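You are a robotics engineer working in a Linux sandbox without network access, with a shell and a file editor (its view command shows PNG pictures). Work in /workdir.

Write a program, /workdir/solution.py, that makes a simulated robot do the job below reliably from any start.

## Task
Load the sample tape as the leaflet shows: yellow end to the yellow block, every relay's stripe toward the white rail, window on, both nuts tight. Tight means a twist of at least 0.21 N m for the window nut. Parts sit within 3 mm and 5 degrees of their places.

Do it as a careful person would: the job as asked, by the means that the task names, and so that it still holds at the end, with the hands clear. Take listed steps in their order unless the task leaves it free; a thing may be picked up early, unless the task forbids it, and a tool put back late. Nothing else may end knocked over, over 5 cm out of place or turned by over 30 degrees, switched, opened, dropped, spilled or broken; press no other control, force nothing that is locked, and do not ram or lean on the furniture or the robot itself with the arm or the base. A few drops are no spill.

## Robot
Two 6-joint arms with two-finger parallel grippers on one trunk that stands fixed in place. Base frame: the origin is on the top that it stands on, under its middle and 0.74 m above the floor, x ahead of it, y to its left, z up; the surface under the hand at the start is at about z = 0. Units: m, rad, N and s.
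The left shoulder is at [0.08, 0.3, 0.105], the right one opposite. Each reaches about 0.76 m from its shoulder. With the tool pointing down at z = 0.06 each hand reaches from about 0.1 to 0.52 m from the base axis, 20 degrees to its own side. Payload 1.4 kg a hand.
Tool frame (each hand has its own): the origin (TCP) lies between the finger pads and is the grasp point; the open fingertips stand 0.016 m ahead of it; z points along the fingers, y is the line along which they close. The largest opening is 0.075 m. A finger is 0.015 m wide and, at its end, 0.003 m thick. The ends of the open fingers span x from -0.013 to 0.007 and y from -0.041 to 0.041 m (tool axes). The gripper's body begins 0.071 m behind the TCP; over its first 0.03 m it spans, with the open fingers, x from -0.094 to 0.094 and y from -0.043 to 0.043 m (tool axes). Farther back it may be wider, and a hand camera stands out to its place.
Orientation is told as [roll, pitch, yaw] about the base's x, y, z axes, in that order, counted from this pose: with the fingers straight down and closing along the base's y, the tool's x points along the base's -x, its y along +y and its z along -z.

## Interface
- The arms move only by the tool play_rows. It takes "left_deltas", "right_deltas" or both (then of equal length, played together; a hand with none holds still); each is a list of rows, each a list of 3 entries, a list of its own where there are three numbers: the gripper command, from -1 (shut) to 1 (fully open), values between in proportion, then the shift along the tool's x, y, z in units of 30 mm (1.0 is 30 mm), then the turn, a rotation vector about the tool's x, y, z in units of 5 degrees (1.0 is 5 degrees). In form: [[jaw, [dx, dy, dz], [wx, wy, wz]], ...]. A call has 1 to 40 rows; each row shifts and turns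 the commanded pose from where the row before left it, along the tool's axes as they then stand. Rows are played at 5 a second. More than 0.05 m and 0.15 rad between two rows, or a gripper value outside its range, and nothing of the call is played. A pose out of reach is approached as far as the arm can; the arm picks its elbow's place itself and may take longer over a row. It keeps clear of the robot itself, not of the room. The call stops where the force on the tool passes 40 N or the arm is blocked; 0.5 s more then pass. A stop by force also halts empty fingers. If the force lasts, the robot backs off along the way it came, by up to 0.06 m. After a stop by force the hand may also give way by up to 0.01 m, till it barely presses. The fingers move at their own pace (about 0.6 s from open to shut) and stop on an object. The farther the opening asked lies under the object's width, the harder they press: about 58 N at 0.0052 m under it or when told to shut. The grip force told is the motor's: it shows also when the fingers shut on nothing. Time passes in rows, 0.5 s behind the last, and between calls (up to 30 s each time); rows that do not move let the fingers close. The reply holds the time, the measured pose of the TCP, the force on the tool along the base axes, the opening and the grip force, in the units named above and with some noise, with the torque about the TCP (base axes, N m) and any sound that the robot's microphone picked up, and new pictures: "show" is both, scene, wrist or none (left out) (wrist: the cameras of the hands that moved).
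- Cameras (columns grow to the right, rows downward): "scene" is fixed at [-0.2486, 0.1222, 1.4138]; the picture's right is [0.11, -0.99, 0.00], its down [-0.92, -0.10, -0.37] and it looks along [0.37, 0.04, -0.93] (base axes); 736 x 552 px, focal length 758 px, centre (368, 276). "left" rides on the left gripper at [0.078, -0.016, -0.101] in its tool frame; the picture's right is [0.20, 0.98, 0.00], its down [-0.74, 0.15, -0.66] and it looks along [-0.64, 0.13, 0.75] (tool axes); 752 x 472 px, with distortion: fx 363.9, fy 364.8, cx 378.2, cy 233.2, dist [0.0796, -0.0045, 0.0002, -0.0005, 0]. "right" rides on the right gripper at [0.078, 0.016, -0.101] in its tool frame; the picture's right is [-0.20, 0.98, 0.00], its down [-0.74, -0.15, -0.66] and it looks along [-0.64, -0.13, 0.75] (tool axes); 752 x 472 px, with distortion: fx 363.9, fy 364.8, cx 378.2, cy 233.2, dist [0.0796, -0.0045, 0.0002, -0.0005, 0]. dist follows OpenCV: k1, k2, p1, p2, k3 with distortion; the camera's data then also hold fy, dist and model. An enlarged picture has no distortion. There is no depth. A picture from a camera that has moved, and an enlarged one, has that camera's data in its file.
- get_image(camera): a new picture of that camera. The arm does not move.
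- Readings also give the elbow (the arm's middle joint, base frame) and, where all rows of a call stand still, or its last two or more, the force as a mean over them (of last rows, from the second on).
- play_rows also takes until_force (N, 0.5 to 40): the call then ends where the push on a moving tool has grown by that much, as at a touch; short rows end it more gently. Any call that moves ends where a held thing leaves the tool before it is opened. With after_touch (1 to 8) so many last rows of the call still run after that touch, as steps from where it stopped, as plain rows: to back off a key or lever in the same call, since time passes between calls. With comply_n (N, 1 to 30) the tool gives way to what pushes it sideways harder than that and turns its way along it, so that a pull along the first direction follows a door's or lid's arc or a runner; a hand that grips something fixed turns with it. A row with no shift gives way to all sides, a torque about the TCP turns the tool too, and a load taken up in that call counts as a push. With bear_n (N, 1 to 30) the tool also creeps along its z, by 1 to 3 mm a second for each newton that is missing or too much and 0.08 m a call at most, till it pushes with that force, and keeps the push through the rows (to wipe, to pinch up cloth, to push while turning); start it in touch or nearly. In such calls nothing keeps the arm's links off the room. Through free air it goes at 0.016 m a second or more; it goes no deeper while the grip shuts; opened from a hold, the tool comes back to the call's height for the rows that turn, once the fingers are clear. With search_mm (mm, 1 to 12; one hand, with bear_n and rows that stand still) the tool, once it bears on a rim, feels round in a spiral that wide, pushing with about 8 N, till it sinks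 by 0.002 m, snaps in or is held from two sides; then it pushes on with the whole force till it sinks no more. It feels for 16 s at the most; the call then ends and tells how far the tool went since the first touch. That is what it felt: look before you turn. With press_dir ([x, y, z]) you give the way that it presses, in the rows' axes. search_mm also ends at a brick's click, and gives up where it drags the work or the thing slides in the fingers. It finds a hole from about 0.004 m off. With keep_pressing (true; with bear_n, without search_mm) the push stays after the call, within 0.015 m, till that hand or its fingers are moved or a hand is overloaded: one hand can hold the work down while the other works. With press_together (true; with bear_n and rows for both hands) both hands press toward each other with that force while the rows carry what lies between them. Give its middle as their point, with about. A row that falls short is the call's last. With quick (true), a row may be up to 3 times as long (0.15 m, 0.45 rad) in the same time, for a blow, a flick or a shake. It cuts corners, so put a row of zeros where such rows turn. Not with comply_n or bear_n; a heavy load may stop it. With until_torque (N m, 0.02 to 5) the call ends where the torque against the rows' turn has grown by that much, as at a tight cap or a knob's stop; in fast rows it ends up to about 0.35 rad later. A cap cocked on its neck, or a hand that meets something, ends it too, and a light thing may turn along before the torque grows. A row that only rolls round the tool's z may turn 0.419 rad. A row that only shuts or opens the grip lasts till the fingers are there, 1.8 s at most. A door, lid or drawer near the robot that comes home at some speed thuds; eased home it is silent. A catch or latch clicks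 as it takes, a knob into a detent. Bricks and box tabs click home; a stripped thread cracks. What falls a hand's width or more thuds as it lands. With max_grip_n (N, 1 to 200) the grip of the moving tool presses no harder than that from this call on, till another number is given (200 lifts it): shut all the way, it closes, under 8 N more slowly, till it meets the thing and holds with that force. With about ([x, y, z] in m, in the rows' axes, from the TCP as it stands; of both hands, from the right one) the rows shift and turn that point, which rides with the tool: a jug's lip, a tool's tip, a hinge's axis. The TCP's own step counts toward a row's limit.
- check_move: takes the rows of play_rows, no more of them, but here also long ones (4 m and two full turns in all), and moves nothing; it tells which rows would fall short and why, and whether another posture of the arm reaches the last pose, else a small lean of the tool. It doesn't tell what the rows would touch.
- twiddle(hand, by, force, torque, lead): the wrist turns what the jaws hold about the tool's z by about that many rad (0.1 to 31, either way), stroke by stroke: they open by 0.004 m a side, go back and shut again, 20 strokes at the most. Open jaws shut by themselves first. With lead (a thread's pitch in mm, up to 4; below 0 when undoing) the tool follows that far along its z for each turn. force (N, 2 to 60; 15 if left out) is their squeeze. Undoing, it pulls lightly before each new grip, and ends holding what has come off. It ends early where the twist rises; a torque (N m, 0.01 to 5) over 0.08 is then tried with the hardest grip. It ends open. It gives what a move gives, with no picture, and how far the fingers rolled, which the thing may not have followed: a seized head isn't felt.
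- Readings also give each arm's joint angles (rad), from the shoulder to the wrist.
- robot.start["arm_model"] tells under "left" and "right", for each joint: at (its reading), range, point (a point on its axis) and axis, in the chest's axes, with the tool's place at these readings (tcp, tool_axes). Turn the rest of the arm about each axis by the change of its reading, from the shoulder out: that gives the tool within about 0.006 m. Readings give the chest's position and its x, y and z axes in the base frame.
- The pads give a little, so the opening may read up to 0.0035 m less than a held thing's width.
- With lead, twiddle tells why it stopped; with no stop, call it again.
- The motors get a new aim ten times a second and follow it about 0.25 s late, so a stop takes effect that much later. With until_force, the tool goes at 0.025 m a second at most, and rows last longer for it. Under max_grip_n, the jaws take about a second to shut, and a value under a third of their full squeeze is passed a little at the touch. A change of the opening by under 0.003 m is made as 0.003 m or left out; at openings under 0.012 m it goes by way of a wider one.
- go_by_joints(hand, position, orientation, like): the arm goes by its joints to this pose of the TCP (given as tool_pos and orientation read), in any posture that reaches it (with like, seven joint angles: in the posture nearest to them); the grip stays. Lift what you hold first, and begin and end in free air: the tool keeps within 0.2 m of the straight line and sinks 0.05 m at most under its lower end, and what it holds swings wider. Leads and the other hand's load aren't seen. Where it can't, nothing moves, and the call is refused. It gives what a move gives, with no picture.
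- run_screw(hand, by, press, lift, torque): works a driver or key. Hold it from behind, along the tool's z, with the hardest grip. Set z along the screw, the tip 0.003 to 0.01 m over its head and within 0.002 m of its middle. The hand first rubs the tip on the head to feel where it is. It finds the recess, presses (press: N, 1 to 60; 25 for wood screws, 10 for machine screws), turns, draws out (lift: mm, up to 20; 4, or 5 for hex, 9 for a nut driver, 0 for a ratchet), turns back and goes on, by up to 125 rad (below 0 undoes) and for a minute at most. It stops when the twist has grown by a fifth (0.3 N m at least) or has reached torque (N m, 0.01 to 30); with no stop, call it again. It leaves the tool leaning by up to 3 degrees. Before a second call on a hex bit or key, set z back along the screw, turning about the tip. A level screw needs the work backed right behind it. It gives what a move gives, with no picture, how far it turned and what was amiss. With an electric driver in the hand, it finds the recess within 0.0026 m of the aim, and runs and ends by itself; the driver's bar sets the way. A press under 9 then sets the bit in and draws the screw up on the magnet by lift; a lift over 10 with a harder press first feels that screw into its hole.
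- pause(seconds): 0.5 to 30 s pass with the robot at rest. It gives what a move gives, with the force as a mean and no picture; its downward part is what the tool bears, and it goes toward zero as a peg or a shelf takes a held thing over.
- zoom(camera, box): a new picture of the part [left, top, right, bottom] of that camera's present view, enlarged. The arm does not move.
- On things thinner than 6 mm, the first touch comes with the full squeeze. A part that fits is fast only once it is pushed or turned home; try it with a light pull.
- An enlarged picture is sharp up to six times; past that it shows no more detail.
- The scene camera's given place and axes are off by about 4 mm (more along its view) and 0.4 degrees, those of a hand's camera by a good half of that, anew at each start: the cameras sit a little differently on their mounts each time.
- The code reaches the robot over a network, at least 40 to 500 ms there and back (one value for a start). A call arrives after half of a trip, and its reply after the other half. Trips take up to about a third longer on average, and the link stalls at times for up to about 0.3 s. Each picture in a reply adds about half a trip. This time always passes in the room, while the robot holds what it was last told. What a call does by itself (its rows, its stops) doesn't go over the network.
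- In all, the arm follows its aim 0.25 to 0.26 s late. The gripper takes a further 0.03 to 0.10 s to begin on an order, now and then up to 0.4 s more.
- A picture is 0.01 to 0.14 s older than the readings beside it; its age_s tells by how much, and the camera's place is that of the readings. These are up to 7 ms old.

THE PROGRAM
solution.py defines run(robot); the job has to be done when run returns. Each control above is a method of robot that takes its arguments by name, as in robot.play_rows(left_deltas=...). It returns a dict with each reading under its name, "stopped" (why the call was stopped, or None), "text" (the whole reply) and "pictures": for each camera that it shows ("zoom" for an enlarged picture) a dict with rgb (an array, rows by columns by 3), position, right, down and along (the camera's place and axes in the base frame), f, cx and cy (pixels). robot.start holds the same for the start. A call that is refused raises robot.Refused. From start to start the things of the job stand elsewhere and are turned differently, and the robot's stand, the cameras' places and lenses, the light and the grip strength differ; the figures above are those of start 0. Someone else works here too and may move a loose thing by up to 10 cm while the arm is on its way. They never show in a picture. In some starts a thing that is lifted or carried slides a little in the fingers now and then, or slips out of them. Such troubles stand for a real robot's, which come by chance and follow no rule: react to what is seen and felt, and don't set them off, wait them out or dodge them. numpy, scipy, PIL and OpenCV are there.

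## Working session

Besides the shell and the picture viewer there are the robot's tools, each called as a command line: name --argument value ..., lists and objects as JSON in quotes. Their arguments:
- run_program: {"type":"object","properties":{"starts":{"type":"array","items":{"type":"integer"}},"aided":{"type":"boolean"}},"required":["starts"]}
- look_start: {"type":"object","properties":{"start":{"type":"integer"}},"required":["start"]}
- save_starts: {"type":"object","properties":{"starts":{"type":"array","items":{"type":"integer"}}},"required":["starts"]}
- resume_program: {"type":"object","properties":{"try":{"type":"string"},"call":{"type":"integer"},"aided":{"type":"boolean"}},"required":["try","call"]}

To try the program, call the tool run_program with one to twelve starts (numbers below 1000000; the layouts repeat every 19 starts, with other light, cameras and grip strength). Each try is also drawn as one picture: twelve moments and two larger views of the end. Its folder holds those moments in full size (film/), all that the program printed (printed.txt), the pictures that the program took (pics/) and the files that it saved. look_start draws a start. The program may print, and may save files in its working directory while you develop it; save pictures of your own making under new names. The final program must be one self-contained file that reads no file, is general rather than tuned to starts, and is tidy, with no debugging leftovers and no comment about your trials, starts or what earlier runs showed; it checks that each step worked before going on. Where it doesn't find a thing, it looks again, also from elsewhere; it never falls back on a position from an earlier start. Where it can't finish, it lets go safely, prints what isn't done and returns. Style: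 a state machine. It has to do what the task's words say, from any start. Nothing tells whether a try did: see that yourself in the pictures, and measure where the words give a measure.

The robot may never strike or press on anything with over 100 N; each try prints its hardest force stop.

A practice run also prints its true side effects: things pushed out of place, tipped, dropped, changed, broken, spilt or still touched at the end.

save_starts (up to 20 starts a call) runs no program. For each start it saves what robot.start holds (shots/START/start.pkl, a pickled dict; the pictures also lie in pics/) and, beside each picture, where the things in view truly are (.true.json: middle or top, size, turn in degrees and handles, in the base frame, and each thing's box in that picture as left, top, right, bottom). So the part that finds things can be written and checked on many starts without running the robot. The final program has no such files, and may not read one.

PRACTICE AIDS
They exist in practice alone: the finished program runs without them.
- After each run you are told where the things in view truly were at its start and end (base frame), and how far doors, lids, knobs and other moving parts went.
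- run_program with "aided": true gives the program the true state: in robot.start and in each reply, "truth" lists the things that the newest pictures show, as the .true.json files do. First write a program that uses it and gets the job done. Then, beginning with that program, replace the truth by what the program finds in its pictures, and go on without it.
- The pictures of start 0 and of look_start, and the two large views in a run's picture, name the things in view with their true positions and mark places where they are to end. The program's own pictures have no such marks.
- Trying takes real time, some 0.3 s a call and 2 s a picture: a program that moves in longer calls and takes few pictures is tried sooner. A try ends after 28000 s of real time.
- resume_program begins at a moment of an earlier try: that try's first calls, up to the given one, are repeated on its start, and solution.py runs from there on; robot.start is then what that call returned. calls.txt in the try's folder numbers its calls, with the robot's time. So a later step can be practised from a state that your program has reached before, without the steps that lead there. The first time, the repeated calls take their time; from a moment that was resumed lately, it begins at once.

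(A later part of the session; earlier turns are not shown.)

```bash
cd /workdir && ls -la . src tmp runs | head -120
```

```text
.:
total 60
drwxr-xr-x  8 agent agent  4096 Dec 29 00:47 .
drwxr-xr-x 22 root  root   4096 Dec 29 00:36 ..
drwxr-xr-x  2 agent agent  4096 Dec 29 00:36 pics
drwxr-xr-x 11 agent agent  4096 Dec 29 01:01 runs
drwxr-xr-x 21 agent agent  4096 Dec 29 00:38 shots
-rw-r--r--  1 agent agent 23101 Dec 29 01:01 solution.py
drwxr-xr-x  2 agent agent  4096 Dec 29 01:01 src
drwxr-xr-x  3 agent agent  4096 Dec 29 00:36 start0
drwxr-xr-x  2 agent agent  4096 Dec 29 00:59 tmp

runs:
total 44
drwxr-xr-x 11 agent agent 4096 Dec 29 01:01 .
drwxr-xr-x  8 agent agent 4096 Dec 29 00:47 ..
drwxr-xr-x  3 agent agent 4096 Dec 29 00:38 002_start1
drwxr-xr-x  4 agent agent 4096 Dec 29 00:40 003_start2
drwxr-xr-x  4 agent agent 4096 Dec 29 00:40 004_start2
drwxr-xr-x  4 agent agent 4096 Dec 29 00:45 005_start5
drwxr-xr-x  4 agent agent 4096 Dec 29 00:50 006_start12
drwxr-xr-x  4 agent agent 4096 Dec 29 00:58 007_start1
drwxr-xr-x  4 agent agent 4096 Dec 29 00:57 007_start15
drwxr-xr-x  4 agent agent 4096 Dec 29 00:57 007_start6
drwxr-xr-x  4 agent agent 4096 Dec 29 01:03 008_start12

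src:
total 56
drwxr-xr-x 2 agent agent  4096 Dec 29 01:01 .
drwxr-xr-x 8 agent agent  4096 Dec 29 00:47 ..
-rw-r--r-- 1 agent agent   906 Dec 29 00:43 devlog.py
-rw-r--r-- 1 agent agent  2323 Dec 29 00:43 exp1.py
-rw-r--r-- 1 agent agent  2605 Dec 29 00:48 exp2.py
-rw-r--r-- 1 agent agent  1901 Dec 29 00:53 exp3.py
-rw-r--r-- 1 agent agent  2694 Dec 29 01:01 exp4.py
-rw-r--r-- 1 agent agent  2006 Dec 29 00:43 exp_arm.py
-rw-r--r-- 1 agent agent  4003 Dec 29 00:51 kin.py
-rw-r--r-- 1 agent agent  2492 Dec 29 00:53 parts.py
-rw-r--r-- 1 agent agent 13492 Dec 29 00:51 vis.py

tmp:
total 18060
drwxr-xr-x 2 agent agent    4096 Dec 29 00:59 .
drwxr-xr-x 8 agent agent    4096 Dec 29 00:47 ..
-rw-r--r-- 1 agent agent   17495 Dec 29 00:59 _lib.py
-rw-r--r-- 1 agent agent 1749978 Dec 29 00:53 a.png
-rw-r--r-- 1 agent agent 1671891 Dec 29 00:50 b.png
-rw-r--r-- 1 agent agent 2720346 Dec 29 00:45 c.png
-rw-r--r-- 1 agent agent  208169 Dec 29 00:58 cal.pkl
-rw-r--r-- 1 agent agent    1076 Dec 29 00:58 cal_fit.py
-rw-r--r-- 1 agent agent    2150 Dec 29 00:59 cal_reg.py
-rw-r--r-- 1 agent agent    2281 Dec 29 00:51 geo.py
-rw-r--r-- 1 agent agent    2204 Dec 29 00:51 geo_jig.py
-rw-r--r-- 1 agent agent    3143 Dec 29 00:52 geo_rest.py
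-rw-r--r-- 1 agent agent    1441 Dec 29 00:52 geo_strip.py
-rw-r--r-- 1 agent agent    1596 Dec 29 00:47 lg.py
-rw-r--r-- 1 agent agent    1111 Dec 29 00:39 sheet.py
-rw-r--r-- 1 agent agent 2516595 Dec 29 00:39 sheet0.png
-rw-r--r-- 1 agent agent 2339801 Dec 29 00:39 sheet1.png
-rw-r--r-- 1 agent agent 2554739 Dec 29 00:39 sheet2.png
-rw-r--r-- 1 agent agent 2725060 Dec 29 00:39 sheet3.png
-rw-r--r-- 1 agent agent 1917703 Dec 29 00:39 sheet4.png
-rw-r--r-- 1 agent agent    1011 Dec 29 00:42 t1.py
```

```bash
cd /workdir && cat src/kin.py src/vis.py
```

```text
import numpy as np
import cv2
from scipy.spatial.transform import Rotation

# ---------------------------------------------------------------- geometry

EX, EY, EZ = np.eye(3)
TOOL_DOWN = np.diag([-1.0, 1.0, -1.0])


def unit(v):
    return np.asarray(v, float) / np.linalg.norm(v)


def turn(vector):
    return cv2.Rodrigues(np.asarray(vector, float))[0]


def turn_vector(R):
    return Rotation.from_matrix(R).as_rotvec()


def frame(R=None, p=(0, 0, 0)):
    T = np.eye(4)
    if R is not None:
        T[:3, :3] = R
    T[:3, 3] = p
    return T


def inverse(T):
    return frame(T[:3, :3].T, -T[:3, :3].T @ T[:3, 3])


def carry(T, points):
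    return np.asarray(points, float) @ T[:3, :3].T + T[:3, 3]


def shifted(T, step):
    return frame(T[:3, :3], T[:3, 3] + step)


def around(angle):
    return np.array([np.cos(angle), np.sin(angle), 0.0])


def wrap(angle):
    return (angle + np.pi) % (2 * np.pi) - np.pi


def angle_about(axis, a, b):
    """Signed angle from a to b about the axis."""
    return np.arctan2(axis @ np.cross(a, b), a @ b - (a @ axis) * (b @ axis))


def between(A, B, s):
    w = turn_vector(A[:3, :3].T @ B[:3, :3])
    return frame(A[:3, :3] @ turn(s * w), (1 - s) * A[:3, 3] + s * B[:3, 3])


def apart(A, B):
    return np.linalg.norm(A[:3, 3] - B[:3, 3]), np.linalg.norm(turn_vector(A[:3, :3].T @ B[:3, :3]))


class Kinematics:
    """One arm: a vertical joint, three parallel ones, and two that meet in the wrist."""
    USED = [0, 1, 3, 4, 5, 6]

    def __init__(self, model, chest):
        self.q0 = np.array(model["at"])[self.USED]
        self.low, self.high = np.array(model["range"])[self.USED].T
        self.points = np.array(model["point"])[self.USED] + chest
        self.axes = np.array([unit(a) for a in np.array(model["axis"])[self.USED]])
        self.tool0 = frame(Rotation.from_matrix(np.array(model["tool_axes"]).T).as_matrix(), np.array(model["tcp"]) + chest)
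        p, a = self.points, self.axes
        along = np.linalg.lstsq(np.column_stack([a[4], -a[5]]), p[5] - p[4], rcond=None)[0]
        self.wrist0 = p[4] + along[0] * a[4]
        self.wrist_in_tool = carry(inverse(self.tool0), self.wrist0)
        self.roll_in_tool = self.tool0[:3, :3].T @ a[5]
        self.base = p[0]

    def links(self, q):
        T, out = np.eye(4), []
        for p, a, d in zip(self.points, self.axes, q - self.q0):
            R = turn(a * d)
            T = T @ frame(R, p - R @ p)
            out.append(T)
        return out

    def tool(self, q):
        return self.links(q)[-1] @ self.tool0

    def joints(self, T):
        """Joint angles for a tool pose (limits not applied), or None if it is too far."""
        p, a = self.points, self.axes
        wrist = carry(T, self.wrist_in_tool)
        d1 = angle_about(a[0], self.wrist0 - p[0], wrist - p[0])
        back = turn(-a[0] * d1)
        wrist = p[0] + back @ (wrist - p[0])
        R = back @ T[:3, :3]
        roll, n = R @ self.roll_in_tool, a[1]
        side = np.sign(a[4] @ np.cross(n, a[5]))
        swing = side * np.cross(n, roll)
        if swing @ swing < 1e-6:
            return None
        pitch = angle_about(n, a[4], swing)
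        Rp = turn(n * pitch)
        reach = wrist - Rp @ (self.wrist0 - p[3]) - p[1]
        upper, fore = p[2] - p[1], p[3] - p[2]
        l1, l2, l3 = (np.linalg.norm(np.cross(n, v)) for v in (upper, fore, reach))
        c = (l3 * l3 - l1 * l1 - l2 * l2) / (2 * l1 * l2)
        if abs(c) > 1:
            return None
        bend = angle_about(n, upper, fore)
        d3 = np.sign(bend) * np.arccos(c) - bend
        d2 = angle_about(n, upper + turn(n * d3) @ fore, reach)
        d5 = angle_about(a[4], a[5], Rp.T @ roll)
        rest = (Rp @ turn(a[4] * d5)).T @ R @ self.tool0[:3, :3].T
        d6 = angle_about(a[5], a[4], rest @ a[4])
        return self.q0 + np.array([d1, d2, d3, wrap(pitch - d2 - d3), d5, d6])

    def margin(self, q):
        return -1.0 if q is None else float(np.minimum(q - self.low, self.high - q).min())


# ---------------------------------------------------------------- pictures and edge fitting

class Picture:
    """A picture without distortion, with the place of its camera."""

    def __init__(self, data):
        self.rgb = data["rgb"]
        self.f, self.centre = data["f"], np.array([data["cx"], data["cy"]]) - 0.5
        self.height, self.width = self.rgb.shape[:2]
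        if data.get("dist") is not None:
            K = np.array([[self.f, 0, self.centre[0]], [0, data["fy"], self.centre[1]], [0, 0, 1]])
            square = K.copy()
            square[1, 1] = self.f
            maps = cv2.initUndistortRectifyMap(K, np.array(data["dist"], float), None, square, (self.width, self.height), cv2.CV_32FC1)
            self.rgb = cv2.remap(self.rgb, *maps, cv2.INTER_CUBIC, borderMode=cv2.BORDER_REPLICATE)
        axes = np.column_stack([data["right"], data["down"], data["along"]])
        self.pose = frame(Rotation.from_matrix(axes).as_matrix(), data["position"])
        self.hidden = np.zeros((self.height, self.width), np.uint8)
        self.tone = cv2.GaussianBlur(np.log(self.rgb.astype(np.float32) + 40), (0, 0), 0.7)

    def pixels(self, points):
        """Pixels of points that are given in the camera's axes."""
        return self.centre + self.f * points[..., :2] / np.maximum(points[..., 2:], 1e-3)

    def project(self, points):
        return self.pixels(carry(inverse(self.pose), points))

    def rays(self, pixels):
        xy = (np.asarray(pixels, float) - self.centre) / self.f
        return np.concatenate([xy, np.ones_like(xy[..., :1])], -1) @ self.pose[:3, :3].T

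    def at_height(self, pixels, z):
        rays = self.rays(pixels)
        return self.pose[:3, 3] + rays * (z - self.pose[2, 3]) / np.minimum(rays[..., 2:], -1e-3)

    def shows(self, pixels, border=3):
        u, v = np.round(pixels).astype(int).T
        inside = (u >= border) & (v >= border) & (u < self.width - border) & (v < self.height - border)
        return inside & (self.hidden[np.clip(v, 0, self.height - 1), np.clip(u, 0, self.width - 1)] == 0)


def sample(image, pixels):
    pixels = np.asarray(pixels, np.float32)
    flat = pixels.reshape(len(pixels), -1, 2)
    values = cv2.remap(image, flat[..., 0], flat[..., 1], cv2.INTER_LINEAR, borderMode=cv2.BORDER_REPLICATE)
    return values.reshape(pixels.shape[:-1] + image.shape[2:])


class Shape:
    """A part's edges, as points with the two faces that meet there, and its solids. It is drawn up in millimetres."""

    def __init__(self, spacing):
        self.spacing, self.rows, self.solids = spacing, [], []

    def edge(self, a, b, n1, n2=None, weight=1.0, smooth=False):
        a, b = np.asarray(a, float), np.asarray(b, float)
        count = max(1, int(round(np.linalg.norm(b - a) / self.spacing)))
        for s in (np.arange(count) + 0.5) / count:
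            self.rows.append(np.r_[(a + s * (b - a)) / 1000, unit(b - a), n1, n1 if n2 is None else n2, smooth, weight])

    def outline(self, corners, normal, weight=1.0):
        for a, b in zip(corners, list(corners[1:]) + [corners[0]]):
            self.edge(a, b, normal, weight=weight)

    def patch(self, x0, x1, y0, y1, z, weight=1.0):
        self.outline([(x0, y0, z), (x1, y0, z), (x1, y1, z), (x0, y1, z)], EZ, weight)

    def block(self, low, high):
        self.solids.append((np.vstack([np.eye(3), -np.eye(3)]), np.r_[np.maximum(low, high), -np.minimum(low, high)] / 1000))

    def box(self, low, high, bevel=0.0, foot=0.3, weight=1.0):
        low, high = np.minimum(low, high), np.maximum(low, high)
        ends = {-1: low + bevel, 1: high - bevel}
        self.block(low + bevel / 2, high - bevel / 2)
        for k in range(3):
            i, j = (k + 1) % 3, (k + 2) % 3
            for si, sj in ((-1, -1), (-1, 1), (1, -1), (1, 1)):
                a = np.zeros(3)
                a[i], a[j] = ends[si][i], ends[sj][j]
                b = a.copy()
                a[k], b[k] = ends[-1][k], ends[1][k]
                n1, n2 = si * np.eye(3)[i], sj * np.eye(3)[j]
                share = weight * (foot if (n1 + n2)[2] < 0 else 1.0)
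                if share and bevel:
                    for n in (n1, n2):
                        self.edge(a + bevel * n, b + bevel * n, n, unit(n1 + n2), share)
                elif share:
                    self.edge(a, b, n1, n2, share)

    def ring(self, x, y, z, radius, face1, face2, weight=1.0):
        """A circle between two faces, each given by the outward and the upward part of its normal."""
        count = max(12, int(round(2 * np.pi * radius / self.spacing)))
        for out in map(around, np.arange(count) * 2 * np.pi / count):
            normals = [unit(r * out + h * EZ) for r, h in (face1, face2)]
            self.rows.append(np.r_[(np.array([x, y, z]) + radius * out) / 1000, np.cross(EZ, out), normals[0], normals[1], 0, weight])

    def lathe(self, x, y, profile, weights):
        """A round body from its (radius, height) points, lowest first, with a weight for the circle at each."""
        faces = [(0, -1)] + [(z1 - z0, r0 - r1) for (r0, z0), (r1, z1) in zip(profile, profile[1:])] + [(0, 1)]
        for k, (radius, z) in enumerate(profile):
            if weights[k]:
                self.ring(x, y, z, radius, faces[k], faces[k + 1], weights[k])
        step, axis = np.pi / 24, np.array([x, y, 0])
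        sides = np.array([around(a) for a in np.arange(12) * np.pi / 6])
        for (r0, z0), (r1, z1) in zip(profile, profile[1:]):
            if r0 == r1:
                for a in np.arange(48) * step:
                    p = axis + r0 * around(a)
                    self.edge(p + z0 * EZ, p + z1 * EZ, around(a - step / 2), around(a + step / 2), smooth=True)
                self.solids.append((np.vstack([sides, EZ, -EZ]), np.r_[sides @ axis + 0.95 * r0, z1, -z0] / 1000))

    def finish(self):
        table = np.array(self.rows)
        self.points, self.tangents, self.n1, self.n2 = (table[:, i:i + 3] for i in (0, 3, 6, 9))
        self.smooth, self.weight = table[:, 12] > 0, table[:, 13]
        return self

    def covers(self, points, eye):
        """Which of the points lie behind one of the solids, seen from the eye."""
        sight = eye - points
        length = np.linalg.norm(sight, axis=1)
        sight = sight / length[:, None]
        covered = np.zeros(len(points), bool)
        for normals, offsets in self.solids:
            rate, room = sight @ normals.T, offsets - 1e-4 - points @ normals.T
            t = room / np.where(np.abs(rate) < 1e-9, 1e-9, rate)
            enter = np.where(rate < 0, t, 0).max(1)
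            leave = np.where(rate >= 0, t, length[:, None]).min(1)
            covered |= np.maximum(enter, 0) < leave
        return covered

    def visible(self, eye):
        """Indices of the edge points that can be seen from the eye."""
        sight = eye - self.points
        d1, d2 = (self.n1 * sight).sum(1), (self.n2 * sight).sum(1)
        index = np.flatnonzero((d1 * d2 < 0) | ((d1 > 0) & ~self.smooth))
        return index[~self.covers(self.points[index], eye)]


class Edges:
    """The edge points of a shape as one picture should show them."""

    def __init__(self, picture, shape, pose, others=()):
        seen = inverse(picture.pose) @ pose
        index = shape.visible(inverse(seen)[:3, 3])
        points = shape.points[index]
        keep = (carry(seen, points)[:, 2] > 0.02) & picture.shows(picture.pixels(carry(seen, points)))
        for other, other_pose in others:
            back = inverse(other_pose)
            keep &= ~other.covers(carry(back @ pose, points), carry(back, picture.pose[:3, 3]))
        self.picture, self.index, self.points = picture, index[keep], points[keep]
        self.tangents, self.weight = shape.tangents[self.index], shape.weight[self.index]
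        self.place(pose)

    def place(self, pose):
        seen = inverse(self.picture.pose) @ pose
        self.local = carry(seen, self.points)
        self.pixels = self.picture.pixels(self.local)
        along = self.picture.pixels(carry(seen, self.points + 1e-4 * self.tangents)) - self.pixels
        self.along = along / np.maximum(np.linalg.norm(along, axis=1, keepdims=True), 1e-9)
        self.across = self.along[:, ::-1] * [-1, 1]
        self.seen = seen

    def profile(self, reach):
        """Strength of the change in colour across each edge point, from -reach to reach pixels."""
        steps = np.arange(-reach - 2, reach + 3)
        line = self.pixels[:, None] + steps[None, :, None] * self.across[:, None]
        tone = sum(sample(self.picture.tone, line + s * self.along[:, None]) for s in (-1.5, 0, 1.5)) / 3
        return np.linalg.norm(tone[:, 2:] - tone[:, :-2], axis=2)

    def match(self, reach):
        """Offset to the likeliest edge in the picture and the trust in it, for each point."""
        strength = self.profile(reach)
        left, mid, right = strength[:, :-2], strength[:, 1:-1], strength[:, 2:]
        steps = np.arange(-reach, reach + 1)
        trust = np.where((mid >= left) & (mid > right), mid ** 2 / (mid ** 2 + 0.1 ** 2), 0)
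        best = np.argmax(trust * mid ** 0.4 * np.exp(-0.5 * (steps / (0.6 * reach)) ** 2), 1)
        rows = np.arange(len(best))
        l, m, r = left[rows, best], mid[rows, best], right[rows, best]
        offset = steps[best] + np.clip(0.5 * (r - l) / np.maximum(2 * m - l - r, 1e-6), -0.5, 0.5)
        return offset, trust[rows, best]

    def slopes(self):
        """Pixels across each edge for a shift and a turn of the shape in its own axes."""
        x, y, z = self.local.T
        nx, ny = self.across.T
        push = (self.picture.f / z)[:, None] * np.column_stack([nx, ny, -(nx * x + ny * y) / z]) @ self.seen[:3, :3]
        return np.hstack([push, np.cross(self.points, push)])


def twist(T):
    return np.r_[T[:3, 3], turn_vector(T[:3, :3])]


def untwist(step):
    return frame(turn(step[3:]), step[:3])


class Fit:
    """The pose in which a shape's edges lie best on the edges in the pictures."""

    def __init__(self, pictures, shape, pose, reaches=(10, 7, 5, 3, 3, 2), slack=(0.02,) * 3 + (0.2,) * 3, others=()):
        start, prior = pose, np.diag(1 / np.square(slack))
        self.pose, self.score, self.count, self.information = pose, 0.0, 0, prior
        for reach in reaches:
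            views = [e for e in (Edges(p, shape, pose, others) for p in pictures) if len(e.index) > 3]
            if not views:
                return
            offset, trust = map(np.concatenate, zip(*(e.match(reach) for e in views)))
            slopes = np.vstack([e.slopes() for e in views])
            weight = np.concatenate([e.weight for e in views])
            drift, step, width = twist(inverse(start) @ pose), np.zeros(6), 0.35 * reach
            for _ in range(4):
                w = weight * trust / (1 + ((offset - slopes @ step) / width) ** 2) ** 2 / (4 * width ** 2 + 2)
                information = slopes.T @ (slopes * w[:, None]) + prior
                step = np.linalg.solve(information, slopes.T @ (w * offset) - prior @ drift)
            pose = pose @ untwist(step)
        self.pose, self.count, self.information = pose, len(offset), information
        self.score = float(weight @ (trust * np.exp(-0.5 * ((offset - slopes @ step) / 1.2) ** 2)) / weight.sum())
        self.spread = np.sqrt(np.diag(np.linalg.inv(information)))


def slide(picture, shape, pose, reach, others=(), shrink=2):
    """The best shift of a shape's edges in a picture, within reach pixels: (score, shift)."""
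    edges = Edges(picture, shape, pose, others)
    if len(edges.index) < 10:
        return 0.0, np.zeros(2)
    maps = direction_maps(picture, shrink)
    n = int(reach / shrink)
    pad = (maps.shape[2] - picture.width // shrink) // 2
    bins = np.round(np.arctan2(edges.across[:, 1], edges.across[:, 0]) * 8 / np.pi).astype(int) % 8
    total = np.zeros((2 * n + 1, 2 * n + 1), np.float32)
    for b, (u, v), w in zip(bins, (edges.pixels / shrink).astype(int) + pad, edges.weight):
        total += w * maps[b, v - n:v + n + 1, u - n:u + n + 1]
    v, u = np.unravel_index(np.argmax(total), total.shape)
    return float(total[v, u] / edges.weight.sum()), shrink * np.array([u - n, v - n], float)


def direction_maps(picture, shrink):
    """For each of eight directions, how much of an edge runs that way at or next to each pixel."""
    if getattr(picture, "shrink", None) != shrink:
        tone = cv2.resize(picture.tone, (picture.width // shrink, picture.height // shrink), interpolation=cv2.INTER_AREA)
        gx, gy = cv2.Sobel(tone, -1, 1, 0) / 4, cv2.Sobel(tone, -1, 0, 1) / 4
        xx, xy, yy = (gx * gx).sum(2), (gx * gy).sum(2), (gy * gy).sum(2)
        strength, angle = (xx + yy) / (xx + yy + 0.15 ** 2), 0.5 * np.arctan2(2 * xy, xx - yy)
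        maps = []
        for b in range(8):
            layer = cv2.dilate(strength * np.cos(angle - b * np.pi / 8) ** 8, np.ones((3, 3), np.uint8))
            maps.append(cv2.copyMakeBorder(cv2.GaussianBlur(layer, (0, 0), 0.8), *[200 // shrink + 1] * 4, cv2.BORDER_CONSTANT, value=0.15))
        picture.shrink, picture.maps = shrink, np.array(maps, np.float32)
    return picture.maps


def swung(picture, pose, shift):
    """The pose turned about the camera so that it appears shifted by so many pixels."""
    pixel = picture.project(pose[:3, 3])
    a, b = unit(picture.rays(pixel)), unit(picture.rays(pixel + shift))
    R, eye = turn(np.cross(a, b)), picture.pose[:3, 3]
    return frame(R, eye - R @ eye) @ pose
```

```bash
cd /workdir && cat src/parts.py src/devlog.py src/exp_arm.py src/exp4.py tmp/lg.py
```

```text
# ---------------------------------------------------------------- the parts

STUD_X, STUD_TOP, BLOCK_TOP, PLATE_TOP = 0.122, 0.0585, 0.0375, 0.016
STRIP_HEIGHT, POCKET_PITCH = 0.021, 0.024


def jig_shape(spacing=3):
    """x from the yellow to the black block, y toward the white rail, z = 0 at the table."""
    s = Shape(spacing)
    s.box((-138, -45, 2), (138, 45, 16), 1.5)
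    for end in (-1, 1):
        s.box((end * 106.5, -28, 14), (end * 138, 28, 37.5), 1.0, foot=0)
        s.box((end * 26, 15.15, 14), (end * 106.5, 43.15, 35.8), 0.8, foot=0)
        s.box((end * 26, -15.15, 14), (end * 106.5, -27.15, 35.8), 0.8, foot=0)
        s.lathe(end * 122, 0, [(4, 37.5), (4, 56.9), (3, 58.5)], (0.3, 0.5, 1))
    s.patch(-136.5, -100.4, -41.5, -32.5, 16)
    return s.finish()


def strip_shape(spacing=2):
    """x from the yellow end on, z = 0 under the pockets."""
    s = Shape(spacing)
    s.patch(-106, 106, -22, 22, 21)
    s.block((-106, -22, 20.5), (106, 22, 21))
    for x in (np.arange(8) - 3.5) * 24:
        s.patch(x - 9.3, x + 9.3, -13.3, 13.3, 21)
        s.box((x - 9.85, -13.8, 0), (x + 9.85, 13.8, 20), foot=1, weight=0.3)
    s.edge((-94.2, -18, 21), (-94.2, 18, 21), EZ)
    for side in (-1, 1):
        s.edge((-106, side * 18, 21), (-94.2, side * 18, 21), EZ)
    return s.finish()


def window_shape(spacing=3):
    s = Shape(spacing)
    for side in (-1, 1):
        s.box((-136, side * 26, 0), (136, side * 23, 5.1), 0.5, foot=1)
        s.box((side * 136, -23, 0), (side * 133, 23, 5.1), 0.5, foot=1, weight=2)
        s.ring(side * 122, 0, 5, 4.9, (0, 1), (0, 1), 0.5)
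    s.lathe(0, 0, [(8, 5), (8, 9), (11, 11), (11, 23), (9, 25)], (1, 0, 2, 2, 2))
    return s.finish()


def relay_shape(spacing=1):
    """The origin in its middle, the stripe toward +y."""
    s = Shape(spacing)
    s.box((-8, -12, -7.5), (8, 12, 9), 0.8, foot=1)
    s.edge((-8, 6.6, 9), (8, 6.6, 9), EZ, weight=2)
    s.edge((-8, 12, 3.6), (8, 12, 3.6), EY, weight=2)
    for side in (-1, 1):
        s.edge((side * 8, 6.6, 3.6), (side * 8, 6.6, 9), side * EX, weight=2)
        s.edge((side * 8, 6.6, 3.6), (side * 8, 12, 3.6), side * EX, weight=2)
    return s.finish()


def nut_shape(spacing=0.8):
    """The origin in the middle of its axis, the hub toward -z."""
    s = Shape(spacing)
    s.lathe(0, 0, [(9, -9), (9, -3.01), (14, -3), (14, 9)], (0.5, 0, 1, 1))
    s.ring(0, 0, 9, 4.1, (0, 1), (0, 1), 3)
    s.ring(0, 0, -9, 4.1, (0, -1), (0, -1), 3)
    return s.finish()
import pickle as _pickle, time as _time


class Logged:
    """Development only: records every call and reply."""
    def __init__(self, robot):
        self._r = robot; self.start = robot.start; self.Refused = robot.Refused
        self._f = open("log.pkl", "wb"); self._n = 0
        self._put("start", {}, robot.start)

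    def _put(self, name, kw, r):
        r = dict(r)
        if r.get("pictures"):
            r["pictures"] = {c: dict(p, rgb=cv2.imencode(".png", p["rgb"])[1]) for c, p in r["pictures"].items()}
        _pickle.dump((name, kw, r), self._f); self._f.flush()

    def note(self, what, **kw):
        _pickle.dump(("note", dict(kw, what=what), {}), self._f); self._f.flush()

    def __getattr__(self, name):
        fn = getattr(self._r, name)
        def call(**kw):
            r = fn(**kw); self._n += 1
            self._put(name, kw, r)
            return r
        return call

class Arm:
    def __init__(self, robot, side):
        self.robot, self.side = robot, side
        self.kin = Kinematics(robot.start["arm_model"][side], np.array(robot.start["chest position"]))
        self.take(robot.start); self.aim = self.pose.copy(); self.jaw = 1.0

    def take(self, r):
        s = self.side; self.reply = r
        self.pose = frame(Rotation.from_euler("xyz", r[s + "_orientation"]).as_matrix() @ TOOL_DOWN, r[s + "_tool_pos"])
        self.q = np.array(r[s + "_joint angles"])[Kinematics.USED]
        self.force = np.array(r[s + "_contact_force"]); self.opening = r[s + "_opening"]

    def play(self, poses, **kw):
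        for i in range(0, len(poses), 40):
            rows = []
            for T in poses[i:i + 40]:
                D = inverse(self.aim) @ T
                rows.append([self.jaw, (D[:3, 3] / 0.03).tolist(), (turn_vector(D[:3, :3]) / np.radians(5)).tolist()])
                self.aim = T
            r = self.robot.play_rows(**{self.side + "_deltas": rows}, **kw)
            self.take(r)
            if r["stopped"] or "reach" in r["text"]: print("STOP", r["stopped"], [l for l in r["text"].split("\n") if "reach" in l])
        return r

    def line(self, T, step=0.04, ang=0.13, hold=0, **kw):
        d, a = apart(self.aim, T)
        n = max(1, int(np.ceil(max(d / step, a / ang))))
        return self.play([between(self.aim, T, (i + 1) / n) for i in range(n)] + [T] * hold, **kw)

    def joint(self, T, hold=1):
        q0, q1 = self.kin.joints(self.aim), self.kin.joints(T)
        assert self.kin.margin(q1) > 0, (q1, T)
        n = 1
        while True:
            P = [self.aim] + [self.kin.tool(q0 + (q1 - q0) * (i + 1) / n) for i in range(n - 1)] + [T]
            if all(d < 0.04 and a < 0.13 for d, a in (apart(A, B) for A, B in zip(P, P[1:]))): break
            n += 1
        return self.play(P[1:] + [T] * hold)

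def down(p, yaw=0, tilt=(0, 0, 0)):
    return frame(turn(np.radians(tilt)) @ turn(EZ * np.radians(yaw)) @ TOOL_DOWN, p)

def run(robot):
    robot = Logged(robot)
    np.set_printoptions(precision=2, suppress=True, linewidth=160)
    L, R = Arm(robot, "left"), Arm(robot, "right")
    S = Picture(robot.start["pictures"]["scene"])
    def gj(arm, T):
        r = robot.go_by_joints(hand=arm.side, position=T[:3, 3].tolist(), orientation=Rotation.from_matrix(T[:3, :3] @ TOOL_DOWN).as_euler("xyz").tolist())
        arm.take(r); arm.aim = T
        robot.note("gj", text=r["text"], aim=T, pose=arm.pose)
    gj(L, L.aim); gj(R, R.aim)
    for tag, yaw, jaw in (("y", 54, 1), ("x", -36, 1), ("x0", -36, -0.5)):
        L.jaw = jaw
        L.joint(down((0.3, 0.35, 0.13), yaw, np.array([0.59, 0.81, 0]) * 10), hold=4)
        for k, (h, w) in enumerate(((-0.11, 130), (-0.02, 61))):
            u, v = S.project(carry(L.pose, (-0.01, 0, h))); robot.note(f"{tag}{k}", pose=L.pose)
            robot.zoom(camera="scene", box=[int(u) - w * 4 // 3, int(v) - w, int(u) + w * 4 // 3, int(v) + w])
    L.jaw = 1
    rng = np.random.default_rng(0)
    for arm, T in ((L, down((0.3, 0.15, 0.09), 0)), (L, down((0.2, 0.35, 0.07), 80)), (R, down((0.44, -0.15, 0.06), 0))):
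        arm.joint(T); q0 = arm.kin.joints(T); x = 0
        for step in [0.004] * 8 + [-0.004] * 12 + [0.002] * 16 + [-0.02, 0.02, -0.03, 0.03, -0.025, 0.025]:
            x += step
            arm.line(arm.kin.tool(q0 + x)); robot.note("db", side=arm.side, qc=q0 + x, q=arm.q, qi=arm.kin.joints(arm.pose), force=arm.force)
    # pressing on the table
    R.joint(down((0.3, -0.42, 0.06), 0)); R.jaw = -1
    R.line(down((0.3, -0.42, 0.03), 0), hold=3)
    for z in np.arange(0.027, -0.015, -0.003):
        R.line(down((0.3, -0.42, z), 0)); robot.note("press", z=z, pose=R.pose, force=R.force)
    R.line(down((0.3, -0.42, 0.04), 0))
    r = R.line(down((0.3, -0.42, -0.02), 0), step=0.005, until_force=5); robot.note("touch", text=r["text"], stopped=r["stopped"], pose=R.pose)
    R.aim = R.pose.copy(); R.line(shifted(R.aim, 0.04 * EZ)); robot.note("after", aim=R.aim, pose=R.pose)
    r = R.line(down((0.75, -0.42, 0.1), 0)); robot.note("far", text=r["text"], stopped=r["stopped"], pose=R.pose)
    R.aim = R.pose.copy(); R.line(shifted(R.aim, -0.1 * EX)); robot.note("after", aim=R.aim, pose=R.pose)
    gj(R, down((0.2, -0.2, 0.1), 60))
    for p in ((0.1, -0.1, 0.02), (0.075, -0.075, 0.02), (0.06, -0.05, 0.02)):
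      for yaw in (0, 60, 120, 180):
        D = inverse(R.aim) @ down(p, yaw)
        r = robot.check_move(right_deltas=[[1, (D[:3, 3] / 0.03).tolist(), (turn_vector(D[:3, :3]) / np.radians(5)).tolist()]])
        robot.note("check", p=p, yaw=yaw, text=r["text"], keys=list(r.keys()), margin=R.kin.margin(R.kin.joints(down(p, yaw))))
import pickle,cv2,numpy as np,glob,sys
sys.path.insert(0,'/workdir/src')
def load(run,decode=True):
    if isinstance(run,int): run=glob.glob(f'/workdir/runs/{run:03d}_*')[0]
    out=[]
    with open(run+'/log.pkl','rb') as f:
        while True:
            try: e=pickle.load(f)
            except Exception: break
            out.append(e)
    return out
def pic(r,c=None):
    p=r['pictures']; p=dict(p[c] if c else list(p.values())[0]); p['rgb']=cv2.imdecode(p['rgb'],1); return p
def tagged(log):
    d={};t=None
    for n,kw,r in log:
        if n=='note': t=kw['what']; d[t]=[]
        elif n in('get_image','zoom') and t: d[t].append(pic(r))
    return d
def sheet(ims,name,cols=2,scale=1):
    ims=[i[:,:,::-1] for i in ims]
    H=max(i.shape[0] for i in ims);W=max(i.shape[1] for i in ims)
    ims=[cv2.copyMakeBorder(i,0,H-i.shape[0],0,W-i.shape[1],0) for i in ims]
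    while len(ims)%cols: ims.append(ims[0]*0)
    s=np.vstack([np.hstack(ims[i:i+cols]) for i in range(0,len(ims),cols)])
    if scale!=1: s=cv2.resize(s,None,fx=scale,fy=scale,interpolation=cv2.INTER_AREA)
    cv2.imwrite('/workdir/tmp/'+name+'.png',s)
def lib(*names):
    g={}
    src=''.join(open(f'/workdir/src/{n}.py').read() for n in names)
    open('/workdir/tmp/_lib.py','w').write(src)
    import importlib,_lib; importlib.reload(_lib)
    return {k:v for k,v in vars(_lib).items() if not k.startswith('__')}
def draw(P,edges,col=(255,0,255),im=None):
    im=P.rgb.copy() if im is None else im
    for p in edges.pixels: cv2.circle(im,tuple(np.round(p*16).astype(int)),10,col,-1,cv2.LINE_AA,4)
    return im
```

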